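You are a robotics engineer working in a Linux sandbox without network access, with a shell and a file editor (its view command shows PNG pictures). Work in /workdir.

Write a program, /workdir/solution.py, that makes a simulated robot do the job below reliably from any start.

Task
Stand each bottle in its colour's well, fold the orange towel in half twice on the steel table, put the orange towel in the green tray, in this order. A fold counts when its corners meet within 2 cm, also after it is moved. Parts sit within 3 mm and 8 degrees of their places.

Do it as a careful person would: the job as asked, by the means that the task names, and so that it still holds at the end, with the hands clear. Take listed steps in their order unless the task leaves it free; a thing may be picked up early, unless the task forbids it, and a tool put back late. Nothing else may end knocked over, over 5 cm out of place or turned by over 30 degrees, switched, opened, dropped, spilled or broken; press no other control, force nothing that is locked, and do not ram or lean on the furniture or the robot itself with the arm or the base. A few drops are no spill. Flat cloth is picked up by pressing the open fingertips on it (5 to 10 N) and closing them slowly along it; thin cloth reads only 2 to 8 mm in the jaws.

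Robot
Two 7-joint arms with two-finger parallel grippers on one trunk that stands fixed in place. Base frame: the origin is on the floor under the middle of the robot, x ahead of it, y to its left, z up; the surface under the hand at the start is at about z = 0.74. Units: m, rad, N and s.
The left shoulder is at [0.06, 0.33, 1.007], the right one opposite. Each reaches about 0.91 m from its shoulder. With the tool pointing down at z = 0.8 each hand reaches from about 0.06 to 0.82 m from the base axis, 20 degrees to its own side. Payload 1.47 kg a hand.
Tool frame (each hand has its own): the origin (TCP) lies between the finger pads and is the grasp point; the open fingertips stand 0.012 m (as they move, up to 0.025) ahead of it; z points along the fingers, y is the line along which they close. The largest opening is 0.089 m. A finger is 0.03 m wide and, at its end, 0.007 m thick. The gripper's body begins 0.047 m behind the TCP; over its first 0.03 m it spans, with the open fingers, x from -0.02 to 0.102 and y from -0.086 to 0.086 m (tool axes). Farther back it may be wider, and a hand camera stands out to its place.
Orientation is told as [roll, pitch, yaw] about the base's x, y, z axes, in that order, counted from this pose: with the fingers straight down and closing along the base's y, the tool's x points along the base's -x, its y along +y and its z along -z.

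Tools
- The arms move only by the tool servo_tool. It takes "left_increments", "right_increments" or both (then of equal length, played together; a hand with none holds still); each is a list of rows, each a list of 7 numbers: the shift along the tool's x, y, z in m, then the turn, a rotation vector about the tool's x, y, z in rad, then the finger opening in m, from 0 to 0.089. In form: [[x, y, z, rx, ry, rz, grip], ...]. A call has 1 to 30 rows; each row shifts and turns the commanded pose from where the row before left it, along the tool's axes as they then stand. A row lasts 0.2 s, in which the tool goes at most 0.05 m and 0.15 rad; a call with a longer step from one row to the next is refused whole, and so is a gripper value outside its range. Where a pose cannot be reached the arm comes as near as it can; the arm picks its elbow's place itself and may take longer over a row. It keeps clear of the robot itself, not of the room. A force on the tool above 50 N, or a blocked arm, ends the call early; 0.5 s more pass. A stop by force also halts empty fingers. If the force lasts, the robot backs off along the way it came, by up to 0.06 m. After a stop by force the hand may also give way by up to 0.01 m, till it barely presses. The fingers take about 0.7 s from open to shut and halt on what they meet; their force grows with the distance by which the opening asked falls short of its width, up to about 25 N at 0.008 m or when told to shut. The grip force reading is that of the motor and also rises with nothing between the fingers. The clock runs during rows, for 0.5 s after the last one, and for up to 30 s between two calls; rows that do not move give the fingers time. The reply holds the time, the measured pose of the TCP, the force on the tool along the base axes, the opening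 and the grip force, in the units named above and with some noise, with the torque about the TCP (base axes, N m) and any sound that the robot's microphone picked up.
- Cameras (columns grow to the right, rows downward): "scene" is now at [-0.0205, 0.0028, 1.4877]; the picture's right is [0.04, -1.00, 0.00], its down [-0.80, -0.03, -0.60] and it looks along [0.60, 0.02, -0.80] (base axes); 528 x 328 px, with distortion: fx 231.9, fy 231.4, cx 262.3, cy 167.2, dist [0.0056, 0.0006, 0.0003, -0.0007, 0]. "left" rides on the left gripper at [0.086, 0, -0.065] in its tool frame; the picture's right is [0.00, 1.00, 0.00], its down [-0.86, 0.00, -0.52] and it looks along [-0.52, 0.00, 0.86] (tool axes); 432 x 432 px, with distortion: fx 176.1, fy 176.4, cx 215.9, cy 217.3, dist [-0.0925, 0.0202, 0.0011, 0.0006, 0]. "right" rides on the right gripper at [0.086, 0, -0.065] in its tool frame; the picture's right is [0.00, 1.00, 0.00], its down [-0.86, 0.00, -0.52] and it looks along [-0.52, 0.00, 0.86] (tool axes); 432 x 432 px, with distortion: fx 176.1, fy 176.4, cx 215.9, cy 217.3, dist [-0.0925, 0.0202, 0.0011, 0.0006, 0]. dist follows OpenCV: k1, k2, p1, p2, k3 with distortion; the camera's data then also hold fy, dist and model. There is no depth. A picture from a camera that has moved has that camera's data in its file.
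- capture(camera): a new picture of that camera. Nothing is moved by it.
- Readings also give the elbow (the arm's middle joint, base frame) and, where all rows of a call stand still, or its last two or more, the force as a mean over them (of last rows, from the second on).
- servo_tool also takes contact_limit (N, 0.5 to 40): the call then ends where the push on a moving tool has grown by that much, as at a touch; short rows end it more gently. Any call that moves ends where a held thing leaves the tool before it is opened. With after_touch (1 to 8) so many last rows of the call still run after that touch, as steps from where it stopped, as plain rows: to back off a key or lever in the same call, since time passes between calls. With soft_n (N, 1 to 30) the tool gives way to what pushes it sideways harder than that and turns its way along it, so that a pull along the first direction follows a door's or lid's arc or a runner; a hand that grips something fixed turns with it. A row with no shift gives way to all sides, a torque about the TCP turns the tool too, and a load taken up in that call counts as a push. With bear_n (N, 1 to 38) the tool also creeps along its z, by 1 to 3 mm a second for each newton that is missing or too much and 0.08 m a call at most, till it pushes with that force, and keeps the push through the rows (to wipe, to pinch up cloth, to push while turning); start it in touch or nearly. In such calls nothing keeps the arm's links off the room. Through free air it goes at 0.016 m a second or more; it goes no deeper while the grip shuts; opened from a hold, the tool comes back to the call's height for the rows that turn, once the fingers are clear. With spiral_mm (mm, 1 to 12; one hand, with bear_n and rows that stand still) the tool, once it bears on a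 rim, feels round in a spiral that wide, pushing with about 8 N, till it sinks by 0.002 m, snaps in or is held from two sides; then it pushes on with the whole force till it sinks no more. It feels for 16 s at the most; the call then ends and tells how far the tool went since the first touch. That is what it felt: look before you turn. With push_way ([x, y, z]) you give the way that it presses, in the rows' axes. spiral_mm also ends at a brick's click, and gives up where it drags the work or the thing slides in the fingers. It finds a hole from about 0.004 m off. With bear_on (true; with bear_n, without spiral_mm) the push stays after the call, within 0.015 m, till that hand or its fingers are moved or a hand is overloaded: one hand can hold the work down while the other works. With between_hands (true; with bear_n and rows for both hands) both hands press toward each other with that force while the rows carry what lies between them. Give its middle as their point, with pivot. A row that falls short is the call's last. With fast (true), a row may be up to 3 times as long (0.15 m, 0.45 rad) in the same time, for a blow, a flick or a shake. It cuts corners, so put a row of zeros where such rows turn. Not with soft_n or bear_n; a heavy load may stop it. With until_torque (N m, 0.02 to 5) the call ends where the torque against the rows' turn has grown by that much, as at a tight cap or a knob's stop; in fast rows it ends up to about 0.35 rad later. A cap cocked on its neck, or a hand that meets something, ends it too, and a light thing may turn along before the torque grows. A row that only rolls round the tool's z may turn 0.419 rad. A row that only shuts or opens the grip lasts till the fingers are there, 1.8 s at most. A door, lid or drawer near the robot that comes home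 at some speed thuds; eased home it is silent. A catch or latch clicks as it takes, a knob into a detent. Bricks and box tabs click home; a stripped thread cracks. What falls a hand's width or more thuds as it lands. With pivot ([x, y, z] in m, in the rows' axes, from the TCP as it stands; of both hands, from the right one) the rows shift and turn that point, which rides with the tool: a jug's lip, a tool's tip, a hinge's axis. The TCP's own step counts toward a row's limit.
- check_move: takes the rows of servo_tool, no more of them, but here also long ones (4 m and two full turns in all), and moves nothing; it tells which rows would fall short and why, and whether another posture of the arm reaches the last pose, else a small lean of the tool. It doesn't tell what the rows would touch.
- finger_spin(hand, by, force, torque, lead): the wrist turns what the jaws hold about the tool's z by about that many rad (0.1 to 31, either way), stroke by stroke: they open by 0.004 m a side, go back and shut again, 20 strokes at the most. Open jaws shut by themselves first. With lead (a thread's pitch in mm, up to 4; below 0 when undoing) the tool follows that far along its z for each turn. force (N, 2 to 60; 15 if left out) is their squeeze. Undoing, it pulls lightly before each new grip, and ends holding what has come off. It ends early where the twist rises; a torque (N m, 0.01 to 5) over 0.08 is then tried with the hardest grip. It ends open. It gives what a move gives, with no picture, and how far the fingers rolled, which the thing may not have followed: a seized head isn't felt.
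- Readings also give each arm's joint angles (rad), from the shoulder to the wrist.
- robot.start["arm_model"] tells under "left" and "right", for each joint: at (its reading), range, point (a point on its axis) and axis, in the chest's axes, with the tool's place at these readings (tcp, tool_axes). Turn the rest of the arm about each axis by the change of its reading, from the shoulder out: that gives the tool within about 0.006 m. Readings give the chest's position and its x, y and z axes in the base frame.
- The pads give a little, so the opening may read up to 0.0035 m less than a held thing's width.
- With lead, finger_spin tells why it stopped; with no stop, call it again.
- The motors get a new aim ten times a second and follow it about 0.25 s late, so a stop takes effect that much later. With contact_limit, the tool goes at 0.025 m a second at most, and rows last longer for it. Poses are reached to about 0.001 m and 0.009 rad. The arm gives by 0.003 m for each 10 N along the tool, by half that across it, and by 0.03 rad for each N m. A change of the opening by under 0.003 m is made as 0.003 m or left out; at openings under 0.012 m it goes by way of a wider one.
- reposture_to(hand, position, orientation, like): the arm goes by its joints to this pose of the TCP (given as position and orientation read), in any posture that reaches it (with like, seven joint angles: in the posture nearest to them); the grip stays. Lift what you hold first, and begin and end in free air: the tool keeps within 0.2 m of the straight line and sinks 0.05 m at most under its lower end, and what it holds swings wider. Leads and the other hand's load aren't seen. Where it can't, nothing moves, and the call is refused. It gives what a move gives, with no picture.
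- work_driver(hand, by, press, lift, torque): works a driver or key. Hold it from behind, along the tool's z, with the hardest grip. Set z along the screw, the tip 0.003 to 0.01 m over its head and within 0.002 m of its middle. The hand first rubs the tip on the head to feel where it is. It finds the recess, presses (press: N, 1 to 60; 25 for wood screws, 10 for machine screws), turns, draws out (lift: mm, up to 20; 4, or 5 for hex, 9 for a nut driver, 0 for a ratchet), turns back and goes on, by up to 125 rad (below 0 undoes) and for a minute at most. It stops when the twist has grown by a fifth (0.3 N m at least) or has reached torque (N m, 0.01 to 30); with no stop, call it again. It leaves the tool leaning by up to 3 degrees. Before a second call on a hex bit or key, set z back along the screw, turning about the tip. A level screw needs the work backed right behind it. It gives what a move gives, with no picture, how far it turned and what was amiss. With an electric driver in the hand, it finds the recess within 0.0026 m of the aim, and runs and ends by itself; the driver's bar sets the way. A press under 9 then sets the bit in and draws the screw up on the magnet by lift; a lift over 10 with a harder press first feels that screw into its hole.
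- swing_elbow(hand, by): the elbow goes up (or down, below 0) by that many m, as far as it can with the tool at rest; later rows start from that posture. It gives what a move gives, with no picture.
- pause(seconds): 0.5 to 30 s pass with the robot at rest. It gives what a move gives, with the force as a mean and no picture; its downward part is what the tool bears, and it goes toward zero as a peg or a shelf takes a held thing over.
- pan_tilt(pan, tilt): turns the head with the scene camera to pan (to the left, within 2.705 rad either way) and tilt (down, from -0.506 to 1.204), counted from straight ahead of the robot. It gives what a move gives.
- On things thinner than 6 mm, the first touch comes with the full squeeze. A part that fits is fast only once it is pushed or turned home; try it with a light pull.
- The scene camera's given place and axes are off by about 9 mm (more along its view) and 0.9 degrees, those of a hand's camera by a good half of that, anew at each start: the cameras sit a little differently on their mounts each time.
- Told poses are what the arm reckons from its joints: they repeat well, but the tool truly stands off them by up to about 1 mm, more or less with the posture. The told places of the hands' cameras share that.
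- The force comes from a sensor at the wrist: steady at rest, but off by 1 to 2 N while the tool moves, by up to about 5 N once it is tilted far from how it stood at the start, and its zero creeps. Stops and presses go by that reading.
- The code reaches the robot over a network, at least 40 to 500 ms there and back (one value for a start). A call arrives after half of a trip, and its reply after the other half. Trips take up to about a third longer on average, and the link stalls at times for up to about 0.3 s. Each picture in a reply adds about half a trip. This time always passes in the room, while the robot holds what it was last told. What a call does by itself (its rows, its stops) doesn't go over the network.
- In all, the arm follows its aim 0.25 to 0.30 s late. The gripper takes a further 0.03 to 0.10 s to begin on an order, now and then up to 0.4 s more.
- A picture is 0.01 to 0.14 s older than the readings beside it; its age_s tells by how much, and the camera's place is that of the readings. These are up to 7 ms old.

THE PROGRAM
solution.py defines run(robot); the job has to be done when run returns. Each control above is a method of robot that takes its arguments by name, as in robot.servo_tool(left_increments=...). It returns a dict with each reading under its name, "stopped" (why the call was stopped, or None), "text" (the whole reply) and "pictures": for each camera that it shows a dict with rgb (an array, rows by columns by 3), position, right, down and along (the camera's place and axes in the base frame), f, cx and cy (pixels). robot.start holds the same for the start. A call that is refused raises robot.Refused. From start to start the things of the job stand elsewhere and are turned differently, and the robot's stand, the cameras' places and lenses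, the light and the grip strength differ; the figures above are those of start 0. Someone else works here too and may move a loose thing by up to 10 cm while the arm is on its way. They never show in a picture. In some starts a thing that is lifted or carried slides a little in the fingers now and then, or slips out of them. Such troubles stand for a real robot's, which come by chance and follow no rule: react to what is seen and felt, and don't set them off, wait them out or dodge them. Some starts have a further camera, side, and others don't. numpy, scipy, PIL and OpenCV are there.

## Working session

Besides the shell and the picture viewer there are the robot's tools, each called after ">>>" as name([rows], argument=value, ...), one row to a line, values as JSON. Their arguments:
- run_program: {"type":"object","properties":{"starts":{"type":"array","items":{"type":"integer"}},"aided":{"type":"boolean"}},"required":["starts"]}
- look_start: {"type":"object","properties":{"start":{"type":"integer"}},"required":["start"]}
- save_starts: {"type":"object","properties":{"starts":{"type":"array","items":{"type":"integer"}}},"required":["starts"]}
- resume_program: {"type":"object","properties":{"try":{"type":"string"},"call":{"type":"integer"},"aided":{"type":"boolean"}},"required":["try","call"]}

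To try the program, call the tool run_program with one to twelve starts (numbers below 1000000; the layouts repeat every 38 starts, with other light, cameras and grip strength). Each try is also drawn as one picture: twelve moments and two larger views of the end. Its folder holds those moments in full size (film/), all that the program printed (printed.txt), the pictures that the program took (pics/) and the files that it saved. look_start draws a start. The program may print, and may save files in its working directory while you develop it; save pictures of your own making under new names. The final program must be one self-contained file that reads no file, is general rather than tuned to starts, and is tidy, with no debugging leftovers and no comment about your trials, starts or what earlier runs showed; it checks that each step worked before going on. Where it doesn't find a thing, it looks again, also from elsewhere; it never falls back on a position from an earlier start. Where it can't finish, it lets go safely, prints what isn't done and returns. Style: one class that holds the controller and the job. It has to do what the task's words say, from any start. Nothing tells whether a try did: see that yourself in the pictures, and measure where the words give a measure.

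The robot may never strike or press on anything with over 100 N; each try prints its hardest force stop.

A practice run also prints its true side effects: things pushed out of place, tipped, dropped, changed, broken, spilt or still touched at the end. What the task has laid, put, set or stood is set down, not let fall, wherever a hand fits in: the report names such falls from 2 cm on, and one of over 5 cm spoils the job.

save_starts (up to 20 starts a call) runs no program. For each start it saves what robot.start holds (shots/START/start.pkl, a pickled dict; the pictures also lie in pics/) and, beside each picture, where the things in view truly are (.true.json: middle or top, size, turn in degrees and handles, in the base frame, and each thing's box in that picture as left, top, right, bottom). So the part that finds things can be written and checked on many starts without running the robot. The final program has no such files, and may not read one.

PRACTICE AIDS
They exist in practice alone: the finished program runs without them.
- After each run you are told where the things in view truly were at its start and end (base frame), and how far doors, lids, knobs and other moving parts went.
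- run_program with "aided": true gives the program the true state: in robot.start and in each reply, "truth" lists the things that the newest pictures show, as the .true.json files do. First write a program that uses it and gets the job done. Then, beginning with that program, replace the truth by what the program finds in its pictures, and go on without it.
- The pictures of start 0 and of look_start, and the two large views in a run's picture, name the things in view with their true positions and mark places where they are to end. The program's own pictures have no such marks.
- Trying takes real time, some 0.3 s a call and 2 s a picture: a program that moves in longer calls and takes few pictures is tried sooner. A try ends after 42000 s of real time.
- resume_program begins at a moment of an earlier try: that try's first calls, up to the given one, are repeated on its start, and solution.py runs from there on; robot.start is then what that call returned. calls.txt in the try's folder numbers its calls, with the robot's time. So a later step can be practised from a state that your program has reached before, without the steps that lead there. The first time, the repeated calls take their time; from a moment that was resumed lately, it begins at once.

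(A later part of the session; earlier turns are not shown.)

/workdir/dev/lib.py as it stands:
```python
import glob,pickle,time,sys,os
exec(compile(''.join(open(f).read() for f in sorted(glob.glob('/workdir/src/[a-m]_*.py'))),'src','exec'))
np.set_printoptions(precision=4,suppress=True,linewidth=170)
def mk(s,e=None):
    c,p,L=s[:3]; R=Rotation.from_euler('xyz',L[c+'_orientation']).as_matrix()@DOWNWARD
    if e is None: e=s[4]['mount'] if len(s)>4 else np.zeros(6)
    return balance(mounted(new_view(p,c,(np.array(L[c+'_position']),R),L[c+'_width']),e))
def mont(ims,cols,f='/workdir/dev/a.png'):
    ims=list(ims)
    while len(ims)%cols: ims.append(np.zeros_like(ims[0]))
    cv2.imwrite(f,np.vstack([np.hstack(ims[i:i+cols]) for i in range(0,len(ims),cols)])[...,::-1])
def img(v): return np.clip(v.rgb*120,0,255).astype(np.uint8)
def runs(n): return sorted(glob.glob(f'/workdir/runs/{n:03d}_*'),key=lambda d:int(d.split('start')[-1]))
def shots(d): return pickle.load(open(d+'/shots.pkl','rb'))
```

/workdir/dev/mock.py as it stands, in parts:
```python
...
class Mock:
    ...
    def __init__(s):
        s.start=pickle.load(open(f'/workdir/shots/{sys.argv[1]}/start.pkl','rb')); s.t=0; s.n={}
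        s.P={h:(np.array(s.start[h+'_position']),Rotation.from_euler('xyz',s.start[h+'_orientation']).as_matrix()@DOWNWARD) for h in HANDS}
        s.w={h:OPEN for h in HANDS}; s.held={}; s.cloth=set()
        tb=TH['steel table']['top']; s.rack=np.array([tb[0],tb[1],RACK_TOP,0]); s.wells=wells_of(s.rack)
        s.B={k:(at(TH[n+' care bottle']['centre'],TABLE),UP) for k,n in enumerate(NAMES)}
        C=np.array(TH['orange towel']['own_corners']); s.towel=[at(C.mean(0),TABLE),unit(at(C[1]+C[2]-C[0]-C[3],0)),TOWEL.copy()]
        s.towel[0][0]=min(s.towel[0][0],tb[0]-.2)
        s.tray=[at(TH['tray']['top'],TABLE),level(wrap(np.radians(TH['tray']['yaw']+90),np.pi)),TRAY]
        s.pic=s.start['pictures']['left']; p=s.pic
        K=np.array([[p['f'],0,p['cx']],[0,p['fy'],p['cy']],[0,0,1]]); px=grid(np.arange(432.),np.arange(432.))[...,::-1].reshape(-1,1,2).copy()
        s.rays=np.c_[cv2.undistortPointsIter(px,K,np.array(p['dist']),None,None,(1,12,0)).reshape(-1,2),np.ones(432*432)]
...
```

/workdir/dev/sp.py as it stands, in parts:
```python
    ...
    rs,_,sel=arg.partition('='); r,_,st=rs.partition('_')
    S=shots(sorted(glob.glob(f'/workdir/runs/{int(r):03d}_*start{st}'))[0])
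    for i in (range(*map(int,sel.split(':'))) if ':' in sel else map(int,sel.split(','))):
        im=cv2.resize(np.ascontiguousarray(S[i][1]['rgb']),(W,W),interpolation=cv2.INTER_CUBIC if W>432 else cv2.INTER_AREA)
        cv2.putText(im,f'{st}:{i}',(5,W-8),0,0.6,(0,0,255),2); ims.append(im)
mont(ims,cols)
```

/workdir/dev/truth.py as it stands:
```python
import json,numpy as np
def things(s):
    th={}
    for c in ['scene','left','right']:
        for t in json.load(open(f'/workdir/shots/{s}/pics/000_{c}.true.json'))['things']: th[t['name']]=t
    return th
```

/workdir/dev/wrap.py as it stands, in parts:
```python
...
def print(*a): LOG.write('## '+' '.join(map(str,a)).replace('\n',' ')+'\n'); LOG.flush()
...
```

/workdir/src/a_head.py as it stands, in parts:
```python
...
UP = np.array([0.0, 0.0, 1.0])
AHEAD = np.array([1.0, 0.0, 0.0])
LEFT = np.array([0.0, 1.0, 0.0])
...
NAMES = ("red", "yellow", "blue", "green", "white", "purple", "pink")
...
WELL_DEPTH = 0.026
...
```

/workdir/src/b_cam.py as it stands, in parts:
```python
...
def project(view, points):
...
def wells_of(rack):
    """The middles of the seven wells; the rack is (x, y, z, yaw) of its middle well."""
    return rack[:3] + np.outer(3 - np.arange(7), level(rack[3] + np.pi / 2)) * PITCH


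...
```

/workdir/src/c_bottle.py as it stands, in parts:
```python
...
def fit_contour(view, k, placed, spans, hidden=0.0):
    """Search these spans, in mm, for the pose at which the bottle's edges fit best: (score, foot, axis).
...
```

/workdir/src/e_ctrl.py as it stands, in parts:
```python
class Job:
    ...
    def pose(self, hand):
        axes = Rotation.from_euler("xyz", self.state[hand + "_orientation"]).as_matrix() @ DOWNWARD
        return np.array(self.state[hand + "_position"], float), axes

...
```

```bash
cd /workdir && for r in 011 012 013 014 015 016; do d=$(ls -d runs/${r}_* | head -1); echo "=== $r"; sed -n '/^def run/,$p' $d/solution.py | cut -c1-230 | tail -n +6 | head -40; done | head -170
```

```text
=== 011
    print('variant',var,*V)
    C=b.towel(); c=C.mean(0); K,idx,u,v,a=frame(C)
    tray=[t for t in robot.start['truth'] if t['name']=='tray'][0]
    b.repost('right',[.45,-.3,1.0],tool(0)); b.repost('left',[.45,.25,1.0],tool(0))
    T={'left':((K['NL']+K['FL'])/2-v*.02+J(),tool(a-np.pi/2)),'right':((K['NR']+K['FR'])/2+v*.02+J(),tool(a+np.pi/2))}
    C=hangfold(b,T,.047,.14,-u,-u*.07,tag='1',tail=.02*(var%2)); wall('fold1')
    e=C.mean(0); p=e-u*.068+J(); a+=rng.uniform(-.02,.02)
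    if hands==2:
        b.path('mid',{'left':[(at(p+v*.2-u*.08,.93),tool(a-np.pi+.3,-.15),None),(at(p-u*.07,.9),tool(a-np.pi,-.15),None)],'right':[(at(p-v*.2+u*.07,.93),tool(a,-.15),None),(at(p+u*.07,.9),tool(a,-.15),None)]})
        T={'left':(p-u*(.068-inset),tool(a-np.pi,-.15)),'right':(p+u*(.068-inset),tool(a,-.15))}
    else:
        b.path('mid',{'left':[([.45,.3,1.0],tool(-1),None)],'right':[(at(p,.9),tool(a),None)]}); T={'right':(p+u*inset,tool(a))}
    C=hangfold(b,T,w2,.21,-v,-v*.12,F=F2,cams=['right'],zend=.774,tag='2',high=.03,tail=.08,roll=roll); wall('fold2')
    sp=p-v*(.12-.012*roll); d=-v; L=.21; R=tool(a)
    if hands==2:
        b.path('part',{'left':[(at(sp-u*.09,.9),T['left'][1],None),(at(sp-u*.09+v*.2,.93),T['left'][1],None),(at(sp+v*.4,.95),tool(-np.pi/2),None)],'right':[(at(sp+u*.07,.9),T['right'][1],None)]*3})
    b.move('right',at(sp+v*.06,.9),tool(a,.2)); b.snap('right')
    pinch(b,{'right':(sp,R)},.055,F=F2); b.snap('right'); b.towel('pinched3')
    ty=np.radians(tray['yaw']+90); tu=np.array([np.cos(ty),np.sin(ty),0]); tu*=np.sign(tu[0]); tv=np.cross([0,0,1],tu); tc=np.array(tray['top'])
    hd=lambda d:np.arctan2(d[1],d[0])+np.pi/2
    z={'low':.83,'hang':.747+L+.06}[carry]
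    E=tc+tu*.10; d2=tu; R2=tool(hd(tu))
    pts=[(at(sp+d*.02,z),R),(at(tc-tu*.2+tv*.12,z),tool(-.3)),(at(tc-tu*.21-tv*.05,z),tool(.2)),(at(tc-tu*.07-tv*.06,z),R2)]
    n=z-.783
    if carry=='hang': pts=[(at(sp-d*.1,z),R),(at(E-d2*(n+.06),z),R2),(at(E-d2*(n+.02),z-.06),R2),(at(E-d2*.04,.80),R2)]; k=2
    else: pts+=[(at(E-d2*.03,z),R2)]; k=4
    b.path('carry',{'right':[(p,Q,None) for p,Q in pts[:k]]},v=.025,w=.12); b.towel('carry')
    b.path('lay',{'right':[(p,Q,None) for p,Q in pts[k:]]+[(at(E,.781),R2,None)]},v=.02,w=.1)
    b.fingers(['right'],.03)
    b.move('right',at(E,.92),R2); b.move('right',at(tc,.93),tool(hd(d2),.3)); b.snap('right'); b.towel('free3'); wall('end')
    b.save()
=== 012
    w2,F2,inset,lev,lay=V
    print('variant',var,*V)
    C=b.towel(); c=C.mean(0); K,idx,u,v,a=frame(C)
    tray=[t for t in robot.start['truth'] if t['name']=='tray'][0]
    b.repost('right',[.45,-.3,1.0],tool(0)); b.repost('left',[.45,.25,1.0],tool(0))
    T={'left':((K['NL']+K['FL'])/2-v*.02+J(),tool(a-np.pi/2)),'right':((K['NR']+K['FR'])/2+v*.02+J(),tool(a+np.pi/2))}
    C=hangfold(b,T,.047,.14,-u,-u*.07,tag='1'); wall('fold1')
    e=C.mean(0); p=e-u*(.068-inset)+J(); a+=rng.uniform(-.02,.02)
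    b.path('mid',{'left':[([.42,.33,.92],tool(np.pi/2*0,0),None)],'right':[(at(p,.9),tool(a),None)]})
    b.move('left',[.40,.12,.90] if lay=='edge' else [.45,.4,1.0],tool(np.pi/2,-.7) if lay=='edge' else tool(0),.089)
    R=tool(a); h='right'
    pinch(b,{h:(p,R)},w2,F2,level=lev); b.snap(h); b.towel('pinched2')
    L=.21-max(0,w2-.047)/2; H=.747+L
    b.move(h,at(p,H+.04),R,v=.025); b.towel('hang2')
    X=np.array([1.,0,0]); Y=np.array([0,1.,0])
    if lay=='edge':
        R=tool(np.pi/2); d=X; E=np.array([.55,-.17,.776])
        b.path('out',{h:[([.27,-.17,H+.04],R,None),([.27,-.17,.79],R,None)]},v=.025,w=.1,still=2); b.snap('left'); b.towel('out2')
        b.path('sweep',{h:[([.33,-.17,.78],R,None),(E,R,None)]},v=.02)
    else:
        d=-Y; E=np.array([.48,-.22,.776]); R=tool(0)
        b.path('over',{h:[([.46,.15,H+.04],R,None)]},v=.025,still=2)
        b.path('lay',{h:[([.46,.15,H+.015],R,None),([.47,-.03,H-.03],R,None),(E,R,None)]},v=.02)
    b.towel('laid2')
    b.fingers([h],.028); b.move(h,at(E,.85),R); b.snap(h,'left'); b.towel('free2'); wall('fold2')
    b.path('again',{h:[(at(E,.82),R,.04),(at(E,.772),R,.04)]},v=.02)
    b.last=b.r.servo_tool(right_increments=[[0]*6+[x] for x in (.04,.04,.04,.033,.026,.019,.013,0)],bear_n=4); b.grip[h]=0; b.rep('shut',[h]); b.snap(h); b.towel('pinched3')
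    ty=np.radians(tray['yaw']+90); tu=np.array([np.cos(ty),np.sin(ty),0]); tu*=np.sign(tu[0]); tv=np.cross([0,0,1],tu); tc=np.array(tray['top'])
    R2=tool(np.arctan2(tu[1],tu[0])+np.pi/2); E2=tc+tu*.10; S=tc+tu*(.27-tc[0])/tu[0]
    b.path('carry',{h:[(at(E-d*.1,H+.05),R,None),(at(S,H+.05),R2,None),(at(S,.82),R2,None)]},v=.025,w=.1,still=2); b.towel('carry')
    b.path('lay',{h:[(at(tc,.82),R2,None),(at(E2-tu*.03,.80),R2,None),(at(E2,.781),R2,None)]},v=.02)
    b.fingers([h],.028)
    b.move(h,at(E2,.92),R2); b.move(h,at(tc,.93),tool(np.pi/2,.3)); b.snap(h); b.towel('free3'); wall('end')
    b.save()
=== 013
    print('variant',var,*V,w2)
    C=b.towel(); c=C.mean(0); K,idx,u,v,a=frame(C)
    tray=[t for t in robot.start['truth'] if t['name']=='tray'][0]
    b.repost('right',[.45,-.3,1.0],tool(0)); b.repost('left',[.45,.25,1.0],tool(0))
    T={'left':((K['NL']+K['FL'])/2-v*.02+J(),tool(a-np.pi/2)),'right':((K['NR']+K['FR'])/2+v*.02+J(),tool(a+np.pi/2))}
    C=hangfold(b,T,.047,.14,-u,-u*.07,tag='1'); wall('fold1')
    e=C.mean(0); p=e-u*(.068-.008)+J(); a-=.02
    b.path('mid',{'left':[([.42,.33,.95],tool(0),None)],'right':[(at(p,.9),tool(a),None)]})
    R=tool(a); h='right'
    pinch(b,{h:(p,R)},w2,10); b.snap(h); b.towel('pinched2')
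    H=.957; d=np.array([1.,0,0]); l=np.array([0,1.,0]); E=np.array([.53,-.17,.776])
    b.move(h,at(p,H+.03),R,v=.03)
    ty=np.radians(tray['yaw']+90); tu=np.array([np.cos(ty),np.sin(ty),0]); tu*=np.sign(tu[0]); tc=np.array(tray['top'])
    R=tool(np.pi/2)
    def shaken():
        if shake: b.last=b.r.servo_tool(right_increments=[[0,0,-.03,0,0,0,0],[0,0,.03,0,0,0,0]]*2+[[.02,0,0,0,0,0,0],[-.02,0,0,0,0,0,0]]*2+[[0]*7]*2)
    for n in (2,4,5):
        b.move(h,[.27,-.17,H+.03],R,v=.03,w=.12); shaken(); b.towel('hang%d'%n)
        b.path('sweep',{h:[([.27,-.17,.79],R,None),([.33,-.17,.78],R,None),(E,R,None)]},v=.025)
        b.fingers([h],.028); b.path('up',{h:[(at(E,.83),R,None),(at(E-l*.06,.87),R,w3)]}); b.snap(h); b.towel('free%d'%n)
        end,t0,t1=spine(b.shots[-1][1],E,d); print('spine',np.round(np.array([end,t0,t1])*1000))
        Q=regrasp(b,h,E+d*end+l*((t0+t1)/2+.003),d,R,w3,F3,depth,roll); b.snap(h)
        b.path('lift',{h:[(at(E-d*.02,.83),Q,None),(at(E-d*.12,H+.03),R,None)]},v=.03)
    R2=tool(np.arctan2(tu[1],tu[0])+np.pi/2); E2=tc+tu*.10; S=tc+tu*(.265-tc[0])/tu[0]
    b.move(h,at(S,H+.03),R2,v=.03,w=.12); shaken(); b.towel('hang3')
    b.path('lay',{h:[(at(S,.82),R2,None),(at(tc,.81),R2,None),(at(E2-tu*.03,.80),R2,None),(at(E2,.781),R2,None)]},v=.025)
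    b.fingers([h],.028)
    b.move(h,at(E2,.92),R2); b.move(h,at(tc,.93),tool(np.pi/2,.3)); b.snap(h); b.towel('free3'); wall('end')
    b.save()
=== 014
    delta=[0,.02,.04][var%3]; w3,depth,roll=[(.045,.025,.5),(.04,.02,.5),(.045,.025,.5),(.042,.025,.4)][var//3]
    print('variant',lay,delta,w3,depth,roll)
    tb=np.array(th['steel table']['top']); Rk=at(tb,.77); edge=tb[0]-.39
    for p,R in [([.46,.50,.98],tool(-.7,.54)),([.52,.25,.98],tool(.6,.54))]: b.move('left',p,R,v=.05,w=.15); b.snap('left')
    for p,R in views('left',Rk): b.move('left',p,R,v=.049,w=.149); b.snap('left')
    b.move('left',[.42,.36,1.0],tool(0),v=.049,w=.149)
    for p,R in views('right',Rk): b.move('right',p,R,v=.049,w=.149); b.snap('right')
    b.move('right',[.36,tb[1],1.04],tool(0,.54),v=.049,w=.149); b.snap('right')
    b.move('right',[.45,-.3,1.0],tool(0)); wall('survey')
    C=b.towel(); c=C.mean(0); K,idx,u,v,a=frame(C)
    T={'left':((K['NL']+K['FL'])/2-v*.02+J(),tool(a-np.pi/2)),'right':((K['NR']+K['FR'])/2+v*.02+J(),tool(a+np.pi/2))}
    C=hangfold(b,T,.047,.14,-u,-u*.07,tag='1'); wall('fold1')
    e=C.mean(0); p=e-u*(.068-.008)+J(); a+=delta
    b.path('mid',{'left':[([.42,.36,.95],tool(0),None)],'right':[(at(p-u*.08,1.0),tool(a,.54),.089)]}); b.snap('right')
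    R=tool(a); h='right'; b.move(h,at(p,.88),R)
    pinch(b,{h:(p,R)},.048,10); b.snap(h); b.towel('pinched2')
    ty=np.radians(tray['yaw']+90); tu=np.array([np.cos(ty),np.sin(ty),0]); tu*=np.sign(tu[0])
    y=max(tc[1]+.14*abs(tu[1])+.11*tu[0]+.10,-.2)
    H=.987; d=np.array([1.,0,0]); l=np.array([0,1.,0]); E=np.array([edge+.215,y,.776])
    b.move(h,at(p,H),R,v=.03)
    R=tool(np.pi/2)
    b.move(h,[edge-.03,y,H],R,v=.03,w=.12); b.towel('hang2')
    b.path('sweep',{h:[([edge-.03,y,.79],R,None),([edge+.03,y,.78],R,None),(E,R,None)]},v=.025)
    b.fingers([h],.028); b.path('up',{h:[(at(E,.83),R,None),(at(E-l*.06,.87),R,w3)]}); b.snap(h); b.towel('free2')
    end,t0,t1=spine(b.shots[-1][1],E,d); print('spine',np.round(np.array([end,t0,t1])*1000))
    Q=regrasp(b,h,E+d*end+l*((t0+t1)/2+.003),d,R,w3,1,depth,roll); b.snap(h)
    b.path('lift',{h:[(at(E-d*.02,.83),Q,None),(at(E-d*.12,H),R,None)]},v=.03)
    R2=tool(np.arctan2(tu[1],tu[0])+np.pi/2); E2=tc+tu*.09; S=tc+tu*(edge-.03-tc[0])/tu[0]
    far=np.linalg.norm(E2[:2]-[.06,-.33])-.70; R3=rolled(R2,tu,-max(0,far)/.25)
    b.move(h,at(S,H),R2,v=.03,w=.12); b.towel('hang3')
    b.path('lay',{h:[(at(S,.82),R2,None),(at(tc,.81),R2,None),(at(E2-tu*.03,.80),R3,None),(at(E2,.781),R3,None)]},v=.025)
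    b.fingers([h],.028)
    b.move(h,at(E2-tu*.01,.86),R3); b.move(h,at(tc-tu*.1,.95),tool(0,.54),.089); b.snap(h); b.towel('free3'); wall('end')
    b.save()
=== 015
    C=b.towel(); c=C.mean(0); K,idx,u,v,a=frame(C)
    tray=[t for t in robot.start['truth'] if t['name']=='tray'][0]
    b.repost('right',[.45,-.3,1.0],tool(0)); b.repost('left',[.45,.25,1.0],tool(0))
    T={'left':((K['NL']+K['FL'])/2-v*.02+J(),tool(a-np.pi/2)),'right':((K['NR']+K['FR'])/2+v*.02+J(),tool(a+np.pi/2))}
    C=hangfold(b,T,.047,.14,-u,-u*.15,tag='1'); wall('fold1')
    Rc,Lc=C[:2].mean(0),C[2:].mean(0); v=(Lc-Rc)*[1,1,0]; v/=np.linalg.norm(v); u=np.cross(v,[0,0,1]); a=np.arctan2(u[1],u[0]); R=tool(a)
    q=.058; p=Rc-u*q+v*m2+J(); h='left'
    b.move('right',[.42,-.45,.98],tool(0)); b.move(h,at(p,.88),R)
    pinch(b,{h:(p,R)},w2,10); b.snap(h); C=b.towel('pinched2')
    A=m2+w2/2-.002; e=C[2:].mean(0)-u*q; mid=e-v*.21
    b.path('flip',{h:[(tcp(at(mid-v*.03,.74+.19-A),R),R,None),(tcp(at(mid+v*.03,.74+.19-A),R),R,None)]},v=.02); b.snap(h); C=b.towel('top2')
    E=C[2:].mean(0)-u*q-v*A; Q=rolled(R,v,roll)
    b.move(h,tcp(at(E,.756+.012*roll),Q),Q,v=.02); b.snap(h); b.towel('laid2')
    letgo(b,h,v,R,Q); b.snap(h); C=b.towel('free2'); wall('fold2')
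    b.move(h,[.42,.42,.98],tool(0)); h='right'; A=m4+w4/2-.002; L=.20-A
    p=C.mean(0)-u*q-v*m4+J(); b.move(h,at(p,.88),R)
    pinch(b,{h:(p,R)},w4,10); b.snap(h); b.towel('pinched4')
    b.move(h,tcp(at(p-v*.10,.74+L+.045),R),R,v=.025)
    lay(b,h,p-v*.22,-v,L,R,roll,.74); b.snap(h); C=b.towel('free4')
    p=C.mean(0)-u*q+v*m4+J(); b.move(h,at(p,.88),R)
    pinch(b,{h:(p,R)},w4,10); b.snap(h); b.towel('pinched3')
    b.move(h,tcp(at(p+v*.10,.74+L+.07),R),R,v=.025)
    ty=np.radians(tray['yaw']+90); tu=np.array([np.cos(ty),np.sin(ty),0]); tu*=np.sign(tu[0]); tc=np.array(tray['top'])
    R2=tool(np.arctan2(tu[1],tu[0])-np.pi/2); E=tc+tu*(.10-A)
    b.move(h,tcp(at(E-tu*(L+.02),.74+L+.07),R2),R2,v=.03,w=.12)
    lay(b,h,E,tu,L,R2,roll*.8,.744)
    b.move(h,at(tc-tu*.05,.90),tool(0,.54),.089); b.snap(h); b.towel('free3'); wall('end')
    b.save()
=== 016
    print('variant',var,mode,D4,dz4,F4,lev,q4)
    C=b.towel(); c=C.mean(0); K,idx,u,v,a=frame(C)
    tray=[t for t in robot.start['truth'] if t['name']=='tray'][0]
    b.repost('right',[.45,-.3,1.0],tool(0)); b.repost('left',[.45,.25,1.0],tool(0))
    T={'left':((K['NL']+K['FL'])/2-v*.02+J(),tool(a-np.pi/2)),'right':((K['NR']+K['FR'])/2+v*.02+J(),tool(a+np.pi/2))}
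    C=hangfold(b,T,.047,.14,-u,-u*.15,tag='1'); wall('fold1')
    Rc,Lc=C[:2].mean(0),C[2:].mean(0); v=(Lc-Rc)*[1,1,0]; v/=np.linalg.norm(v); u=np.cross(v,[0,0,1]); a=np.arctan2(u[1],u[0]); R=tool(a)
    q=.058; p=Rc-u*q+J(); h='left'
```

```bash
cd /workdir && cat dev/corn.py | cut -c1-200; ls runs/013_* | head -12; grep -h -i -m3 "towel" runs/013_start*/printed.txt | head -3 | cut -c1-250; for r in 013 014; do for d in runs/${r}_*; do echo -n "$d: "; grep -h -E "variant" $d/printed.txt | tr '\n' ' '; grep -h -E "(free|hang)[2-6]" $d/printed.txt | python3 -c "
import sys,re,numpy as np
for l in sys.stdin:
    t=re.search(r'(free|hang)\d',l).group(0); n=re.findall(r'-?\d+\.\d*',l[l.index(t)+5:])
    C=np.array(n[:12],float).reshape(4,3); print(t,int(1000*np.linalg.norm(C[:,None]-C[None],axis=2).max()),end=' ')
print()"; done; done
```

```text
import sys,re,glob,numpy as np
run=int(sys.argv[1]); tags=sys.argv[2].split(',')
for d in sorted(glob.glob(f'/workdir/runs/{run:03d}_*'),key=lambda d:int(d.split('start')[-1])):
    out=['%4s'%d.split('start')[-1]]
    for l in open(d+'/log.txt'):
        t=l.split()
        if t[0]=='TOWEL' and t[1] in tags:
            C=np.array(eval(t[2])); C=np.round((C-C.mean(0))*1000).astype(int)
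            out.append(t[1]+' '+' '.join('xyz'[k]+','.join('%d'%x for x in C[:,k]) for k in ((0,1,2) if 'hang' in t[1] else (0,1))))
    print(' | '.join(out))
runs/013_start113:
calls.txt
film
film.png
log.txt
pics
printed.txt
shots.pkl
solution.py

runs/013_start151:
calls.txt
runs/013_start113: 
runs/013_start151: 
runs/013_start189: 
runs/013_start227: 
runs/013_start265: 
runs/013_start303: 
runs/013_start341: 
runs/013_start37: 
runs/013_start379: 
runs/013_start417: 
runs/013_start455: 
runs/013_start75: 
runs/014_start494: 
runs/014_start498: 
runs/014_start500: 
runs/014_start503: 
runs/014_start504: 
runs/014_start507: 
runs/014_start510: 
runs/014_start513: 
runs/014_start515: 
runs/014_start520: 
runs/014_start523: 
runs/014_start527: 
```

```bash
cd /workdir && python3 - <<'E'
import glob,numpy as np
for r in (13,14,15,17,18):
  for d in sorted(glob.glob(f'runs/{r:03d}_*'),key=lambda d:int(d.split('start')[-1])):
    out=[d[5:8]+'_'+d.split('start')[-1]]
    for l in open(d+'/log.txt'):
        t=l.split()
        if not t: continue
        if t[0]=='variant': out.append(' '.join(t[1:]))
        if t[0]=='CYCLE': out.append('k%s D%s %s'%(t[3],t[5][1:],'' if t[t.index('ok')+1]=='True' else 'MISS'))
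        if t[0]=='TOWEL' and t[1][:4] in('free','hang') and t[1][4:] in list('23456') and (r<15 or t[1][:4]=='free'):
            C=np.array(eval(t[2])); out.append('%s=%d'%(t[1][0]+t[1][4],1000*np.linalg.norm(C[:,None]-C[None],axis=2).max()))
    print(' '.join(out))
E
```

```text
013_37 0 0.045 5 0.036 0 0 0.048 h2=31 f2=18 h4=41 f4=40 h5=49 f5=47 h3=66 f3=53
013_75 1 0.035 5 0.026 0 0 0.078 h2=29 f2=25 h4=32 f4=23 h5=58 f5=42 h3=76 f3=59
013_113 2 0.045 5 0.016 0 0 0.048 h2=30 f2=22 h4=44 f4=39 h5=65 f5=71 h3=213 f3=215
013_151 3 0.035 5 0.011 0 0 0.078 h2=201 f2=205 h4=254 f4=265 h5=248 f5=172 h3=174 f3=194
013_189 4 0.045 0 0.036 0 0 0.048 h2=36 f2=20 h4=71 f4=59 h5=115 f5=97 h3=166 f3=171
013_227 5 0.055 5 0.046 0 0 0.078 h2=38 f2=22 h4=63 f4=65 h5=129 f5=130 h3=163 f3=155
013_265 6 0.045 1 0.025 0.5 0 0.048 h2=34 f2=19 h4=35 f4=20 h5=35 f5=24 h3=35 f3=31
013_303 7 0.055 1 0.035 0.5 0 0.078 h2=41 f2=19 h4=52 f4=26 h5=170 f5=92 h3=169 f3=196
013_341 8 0.04 1 0.028 0.3 0 0.048 h2=24 f2=22 h4=37 f4=26 h5=47 f5=23 h3=44 f3=34
013_379 9 0.045 5 -0.004 0 0 0.078 h2=34 f2=38 h4=47 f4=46 h5=69 f5=76 h3=117 f3=117
013_417 10 0.04 5 0.031 0 1 0.048 h2=32 f2=24 h4=104 f4=80 h5=147 f5=122 h3=127 f3=142
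013_455 11 0.05 1 0.03 0.65 1 0.078 h2=131 f2=200 h4=140 f4=120 h5=137 f5=163 h3=121 f3=143
014_494 0 0 0.045 0.025 0.5 h2=26 f2=23 h3=20 f3=18
014_498 4 0.02 0.045 0.025 0.5 h2=39 f2=24 h3=33 f3=28
014_500 6 0.04 0.045 0.025 0.5 h2=50 f2=29 h3=26 f3=11
014_503 9 0 0.04 0.02 0.5 h2=60 f2=36 h3=27 f3=29
014_504 10 0.02 0.04 0.02 0.5 h2=36 f2=33 h3=56 f3=46
014_507 13 0.04 0.04 0.02 0.5 h2=22 f2=15 h3=24 f3=24
014_510 16 0 0.045 0.025 0.5 h2=28 f2=19 h3=59 f3=31
014_513 19 0.02 0.045 0.025 0.5 h2=63 f2=33 h3=26 f3=16
014_515 21 0.04 0.045 0.025 0.5 h2=58 f2=28 h3=25 f3=22
014_520 26 0 0.042 0.025 0.4 h2=36 f2=14 h3=49 f3=42
014_523 29 0.02 0.042 0.025 0.4 h2=39 f2=32 h3=62 f3=33
014_527 33 0.04 0.042 0.025 0.4 h2=59 f2=35 h3=59 f3=51
015_37 0 0.02 0.048 0.02 0.048 0.45 f2=8 f4=222 f3=284
015_75 1 0.027 0.048 0.027 0.048 0.45 f2=11 f4=316 f3=181
015_113 2 0.035 0.048 0.035 0.055 0.45 f2=71 f4=312 f3=215
015_151 3 0.046 0.048 0.046 0.055 0.45 f2=200 f4=335 f3=245
015_189 4 0.024 0.04 0.027 0.055 0.45 f2=96 f4=180 f3=316
015_227 5 0.03 0.055 0.03 0.062 0.45 f2=16 f4=208 f3=198
015_265 6 0.02 0.048 0.02 0.048 0 f2=11 f4=231 f3=231
015_303 7 0.027 0.048 0.027 0.048 0 f2=20 f4=305 f3=289
015_341 8 0.035 0.048 0.035 0.055 0 f2=83 f4=117 f3=190
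015_379 9 0.046 0.048 0.046 0.055 0 f2=225 f4=259 f3=279
015_417 10 0.024 0.04 0.027 0.055 0 f2=229 f4=38 f3=38
015_455 11 0.03 0.055 0.03 0.062 0 f2=22 f4=270 f3=114
017_37 f2=9 k0 D.047  f4=16 k0 D.047  f5=8 k0 D.047  f6=16 k0 D.047  f3=11
017_75 f2=10 k1 D.047  f4=9 k1 D.047  f5=10 k1 D.047  f6=12 k1 D.047  f3=6
017_113 f2=8 k2 D.047  f4=6 k2 D.047  f5=7 k2 D.047  f6=5 k2 D.047  f3=8
017_151 f2=9 k3 D.047  f4=9 k3 D.047  f5=13 k3 D.047  f6=16 k3 D.047  f3=8
017_189 f2=7 k4 D.047  f4=17 k4 D.047  f5=17 k4 D.047  f6=157
017_227 f2=8 k5 D.047  f4=10 k5 D.047  f5=11 k5 D.047  f6=24 k5 D.047  f3=7
017_265 f2=9 k0 D.058 MISS f4=26 k0 D.058  f5=11 k0 D.058  f6=19 k0 D.058  f3=9
017_303 f2=8 k1 D.058  f4=11 k1 D.058  f5=15 k1 D.058  f6=13 k1 D.058  f3=19
017_341 f2=9 k2 D.058  f4=29 k2 D.058  f5=66
017_379 f2=8 k3 D.058  f4=7 k3 D.058  f5=8 k3 D.058  f6=17 k3 D.058 MISS f3=24
017_417 f2=9 k4 D.058  f4=22 k4 D.058  f5=9 k4 D.058  f6=25 k4 D.058  f3=23
017_455 f2=8 k5 D.058  f4=15 k5 D.058  f5=12 k5 D.058  f6=19 k5 D.058  f3=19
018_760
018_761
018_763
018_766
018_768
018_772
018_773
018_774
018_781
018_785
018_789
018_792
```

```bash
cd /workdir/dev && grep -h wall ../runs/019_*/log.txt; tail -n1 ../runs/019_*/calls.txt; cat > z.py <<'E'
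from lib import *
# zoom on the towel's corners: z.py cols halfsize run_start=i,j
cols=int(sys.argv[1]); H=int(sys.argv[2]); W=min(576,1728//cols); ims=[]
for arg in sys.argv[3:]:
    rs,_,sel=arg.partition('='); r,_,st=rs.partition('_')
    S=shots(sorted(glob.glob(f'/workdir/runs/{int(r):03d}_*start{st}'))[0])
    for i in map(int,sel.split(',')):
        v=mk(S[i]); C=np.array([t for t in S[i][3] if 'towel' in t['name']][0]['own_corners'])
        c=project(v,C.mean(0)-v.pose[1][:,0]*.06*(v.pose[1][2,2]<0))
        M=np.array([[W/2/H,0,W/2-c[0]*W/2/H],[0,W/2/H,W/2-c[1]*W/2/H]])
        im=cv2.warpAffine(np.ascontiguousarray(S[i][1]['rgb']),M,(W,W),flags=cv2.INTER_CUBIC)
        for j,p in enumerate(project(v,C)): cv2.putText(im,str(j),tuple((M@[*p,1]).astype(int)),0,.4,(0,0,255),1)
        cv2.putText(im,f'{st}:{i}',(5,W-8),0,0.6,(0,0,255),2); ims.append(im)
mont(ims,cols)
E
python3 z.py 4 75 20_804=96,97,98,99 20_811=91,92,93,94 20_830=87,88,89,90
```

```text
## wall 1947
## wall 2099
==> ../runs/019_start760/calls.txt <==
270 464.4 s reposture_to

==> ../runs/019_start774/calls.txt <==
314 502.5 s reposture_to
```

View /workdir/dev/a.png

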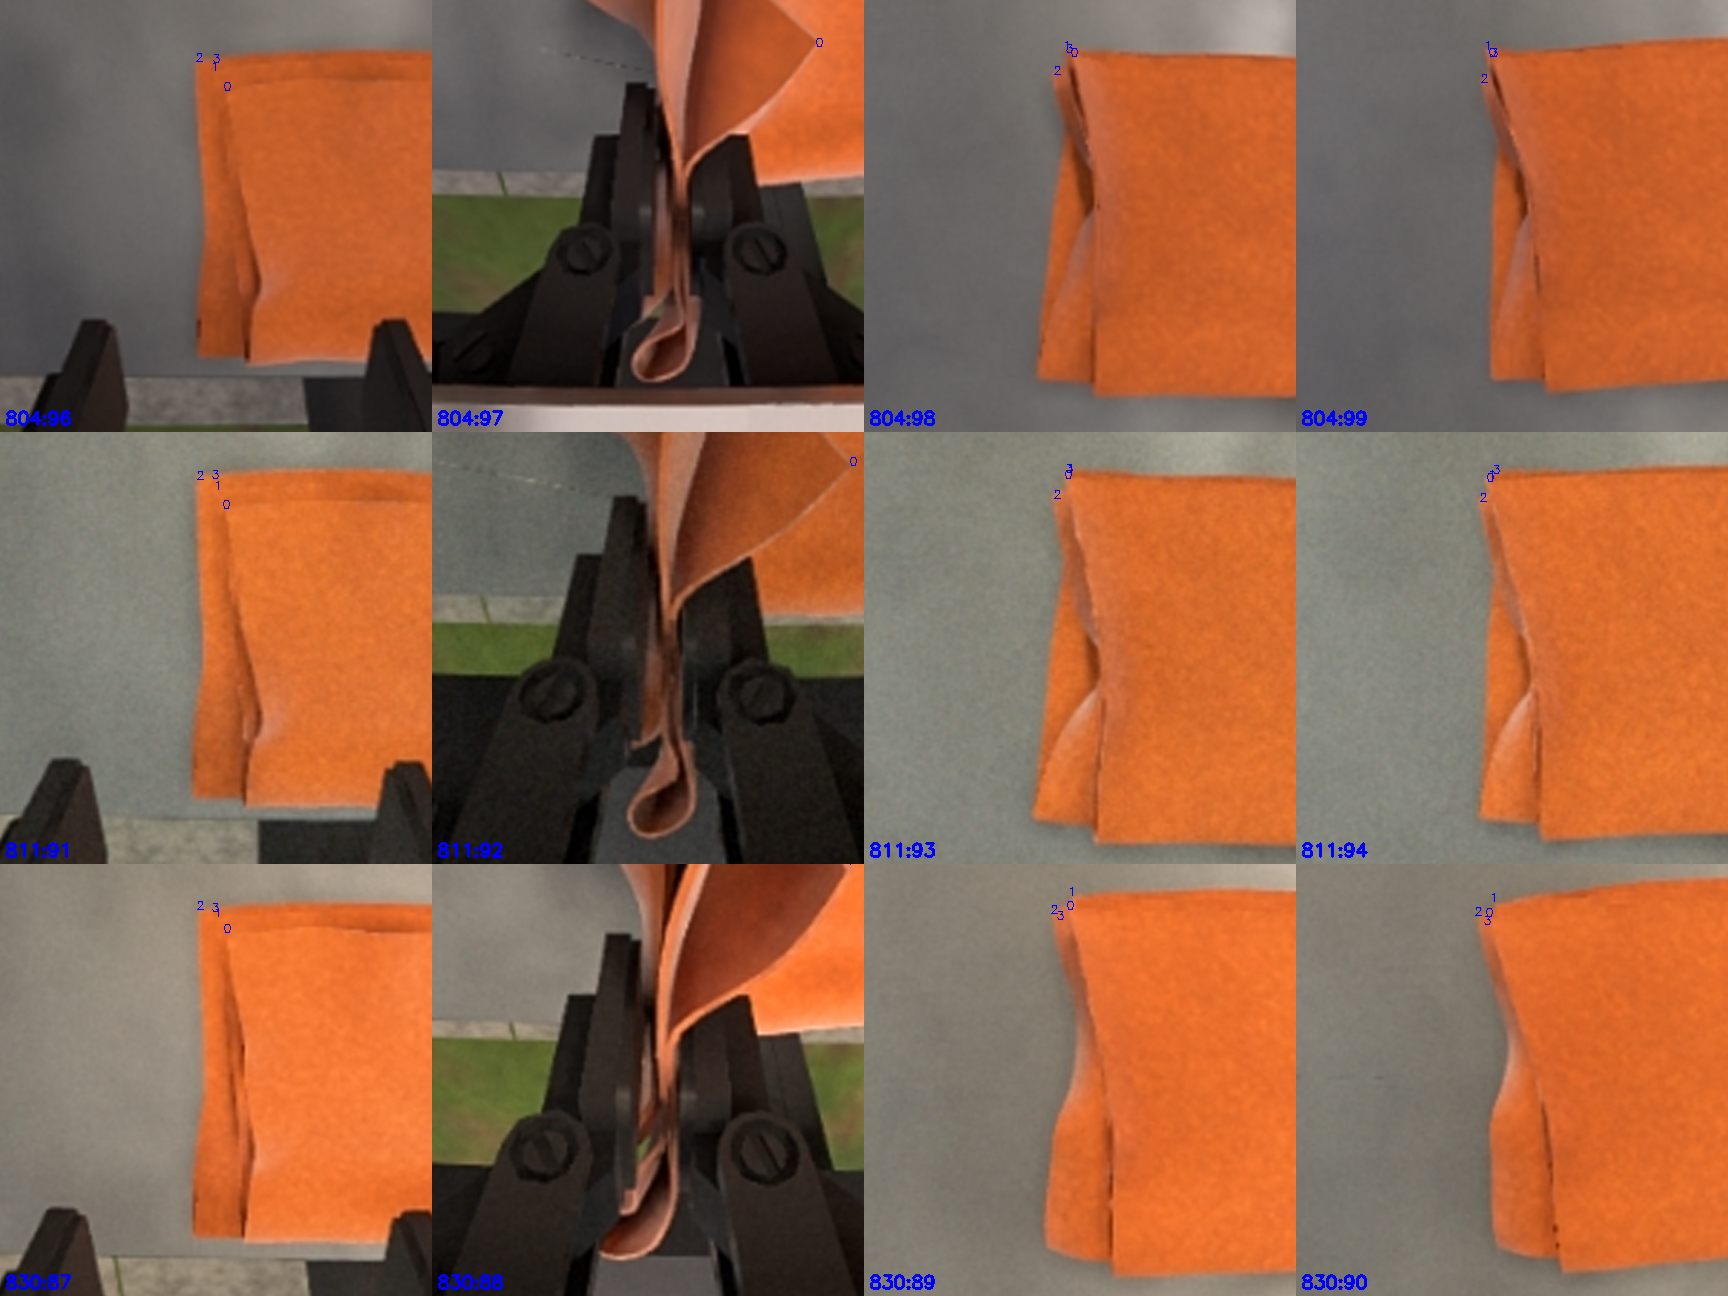

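```bash
cd /workdir/dev && cat > t16.py <<'E'
from lib import *
A=[]
for d in runs(19)+runs(20):
    S=shots(d); out=[]
    for i,s in enumerate(S):
        w=s[4]['where']
        if w[0]=='seat_bottle' and s[2][s[0]+'_position'][2]>.89:
            k=s[4]['locals']['k']; v=mk(s); f=wells_of(s[4]['rack'])[k]-UP*WELL_DEPTH
            def sc(k,f,h): return fit_contour(v,k,lambda d:(f+d@[AHEAD,LEFT],UP+0*d[:,:1]),(2,2),h)[0]
            a=sc(k,f,WELL_DEPTH+.002); b=sc(k,f+UP*WELL_DEPTH,0)
            e=[sc(j,wells_of(s[4]['rack'])[j]-UP*WELL_DEPTH,WELL_DEPTH+.002) for j in (k-1,k+1) if 0<=j<7 and np.linalg.norm(s[4]['bottles'].get(j,(f*0,))[0][:2]-wells_of(s[4]['rack'])[j][:2])>.01]
            out.append('%s %.2f/%.2f%s'%(NAMES[k][:2],a,b,' e%.2f'%max(e) if e else ''))
    print(d[-3:],' | '.join(out))
E
python3 t16.py; cat plan.py | cut -c1-220; grep -c "under" ../runs/020_*/log.txt | tr '\n' ' '; grep -h "## under" ../runs/020_*/log.txt | awk '$3<0.6' | wc -l
```

```text
760 
774 
799 pi 0.80/0.54 e0.10 | wh 0.91/0.73 e0.41 | ye 1.06/0.44 e0.56 | pu 0.75/0.67 | gr 0.62/0.37 e0.09 | bl 0.69/0.45
801 pi 0.68/0.49 e0.34 | bl 0.64/0.36 e0.53 | wh 0.85/0.45 e0.28 | ye 0.53/0.47 e-0.19 | pu 0.74/0.39 | re 0.84/0.22 | gr 0.96/0.16
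804 pi 0.75/0.50 e0.11 | bl 0.69/0.56 e0.30 | wh 0.91/0.73 e0.30 | ye 0.89/0.76 e-0.03 | pu 0.86/0.42 | re 0.73/0.48 | gr 0.76/0.60
806 pi 0.62/0.44 e0.29 | bl 0.63/0.43 e0.58 | wh 0.81/0.47 e0.32 | ye 0.52/0.49 e-0.21 | pu 0.63/0.42 | re 0.88/0.18 | gr 0.70/0.36
810 pi 0.79/0.61 e0.20 | bl 0.71/0.58 e0.72 | wh 0.91/0.74 e0.27 | ye 0.72/0.59 e0.12 | pu 0.90/0.59 | re 0.68/0.46 | gr 0.89/0.66
811 pi 0.74/0.49 e0.30 | bl 0.61/0.47 e0.73 | wh 0.89/0.70 e0.21 | ye 0.61/0.36 e-0.06 | pu 0.90/0.45 | re 0.99/0.26 | gr 0.93/0.27
819 pi 0.60/0.45 e0.10 | bl 0.61/0.25 e0.74 | wh 0.88/0.59 e0.31 | ye 0.63/0.57 e-0.17 | pu 0.55/0.28 | re 0.91/0.15 | gr 0.77/0.33
823 pi 0.80/0.73 e0.12 | bl 0.92/0.43 e-0.01 | wh 0.93/0.56 e0.20 | ye 0.82/0.66 e-0.18 | pu 0.71/0.55 | re 1.11/0.31 | gr 0.90/0.48
824 pi 0.95/0.87 e0.14 | bl 0.77/0.52 e0.73 | wh 1.02/0.72 e0.35 | ye 0.73/0.38 e-0.03 | pu 0.67/0.53 | re 1.05/0.33 | gr 0.76/0.41
827 pi 0.76/0.63 e0.26 | bl 0.65/0.48 e0.73 | wh 0.78/0.56 e0.84 | ye 0.72/0.45 e-0.03 | pu 0.74/0.50 | re 0.50/0.40 | gr 0.58/0.30
830 pi 0.62/0.44 e0.13 | bl 0.59/0.45 e0.68 | wh 0.88/0.64 e0.36 | ye 0.77/0.55 e0.12 | pu 0.80/0.36 | re 0.68/0.45 | gr 0.77/0.49
831 pi 0.26/0.02 e0.09 | bl 0.70/0.61 e0.80 | wh 1.00/0.76 e0.87 | ye 0.84/0.61 e-0.08 | pu 0.79/0.45 | gr 0.67/0.54 | re 0.75/0.50
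from lib import *
from truth import things
def setup(s):
    d=pickle.load(open(f'/workdir/shots/{s}/start.pkl','rb')); th=things(s); j=Job(SimpleNamespace(start=d))
    tb=th['steel table']['top']; j.rack=np.array([tb[0],tb[1],RACK_TOP,0]); C=np.array(th['orange towel']['own_corners']); u=unit(at(C[1]+C[2]-C[0]-C[3],0))
    j.towel=SimpleNamespace(centre=at(C.mean(0),TABLE),u=u,v=np.cross(UP,u),size=TOWEL+.005)
    a=wrap(np.radians(th['tray']['yaw']+90),np.pi); u=level(a); v=np.cross(UP,u); c=at(th['tray']['top'],TABLE)
    K=[c+i*.14*u+k*.11*v for i,k in((-1,-1),(1,-1),(1,1),(-1,1),(-1,-1))]
    j.tray=SimpleNamespace(centre=c,u=u,v=v,size=TRAY,border=np.vstack([np.linspace(a,b,50) for a,b in zip(K,K[1:])]))
    for k,n in enumerate(NAMES):
        if n+' care bottle' in th: j.bottles[k]=at(th[n+' care bottle']['centre'],TABLE),UP
    return j
if __name__=='__main__':
  for s in map(int,sys.argv[1:]):
    j=setup(s); t=time.time(); tries=[0]*7; out=[]
    while not os.environ.get('NB'):
        k,plan=j.next_plan(tries)
        if k is None: break
        tries[k]+=1; c,h,g,spot=plan; lean=np.arcsin(g[1][2,0])
        out.append('%s%s%d:%.1f%s'%(NAMES[k][:2],h[0].upper(),round(lean*100),c,'' if spot is None else '>S'))
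        if spot is None: j.seated.add(k); j.bottles[k]=j.well_floor(k),UP
        else: j.bottles[k]=spot,UP
    p=j.strip_place(); inner=p+AHEAD*.08+LEFT*(.215-.052); ok=j.reaches('right',inner_tip_at(inner+UP*.006,tool(0),LEFT,.3,.012),spare=.005)
    f2=[j.flipping_hand(p+AHEAD*.07,AHEAD,.012) or '-']
    ax=tool(bearing(j.tray.u)-np.pi/2); I=j.tray.centre+j.tray.u*.053
    tr=j.reaches('right',inner_tip_at(I+UP*.018,ax,j.tray.u,-.35,.008),tips_at(I-j.tray.u*.02+UP*.05,ax),tips_at(I-j.tray.u*.17+UP*.22,ax),spare=.0)
    print(s,len(j.seated),len(j.bottles),' '.join(out),'%.0fs'%(time.time()-t),'y%.2f'%p[1],''.join(f2),'' if ok else 'RELAY','' if tr else 'TRAYFAR',flush=True)
../runs/020_start799/log.txt:68 ../runs/020_start801/log.txt:32 ../runs/020_start804/log.txt:40 ../runs/020_start806/log.txt:32 ../runs/020_start810/log.txt:36 ../runs/020_start811/log.txt:36 ../runs/020_start819/log.txt:28 ../runs/020_start823/log.txt:32 ../runs/020_start824/log.txt:32 ../runs/020_start827/log.txt:40 ../runs/020_start830/log.txt:32 ../runs/020_start831/log.txt:36 10
```

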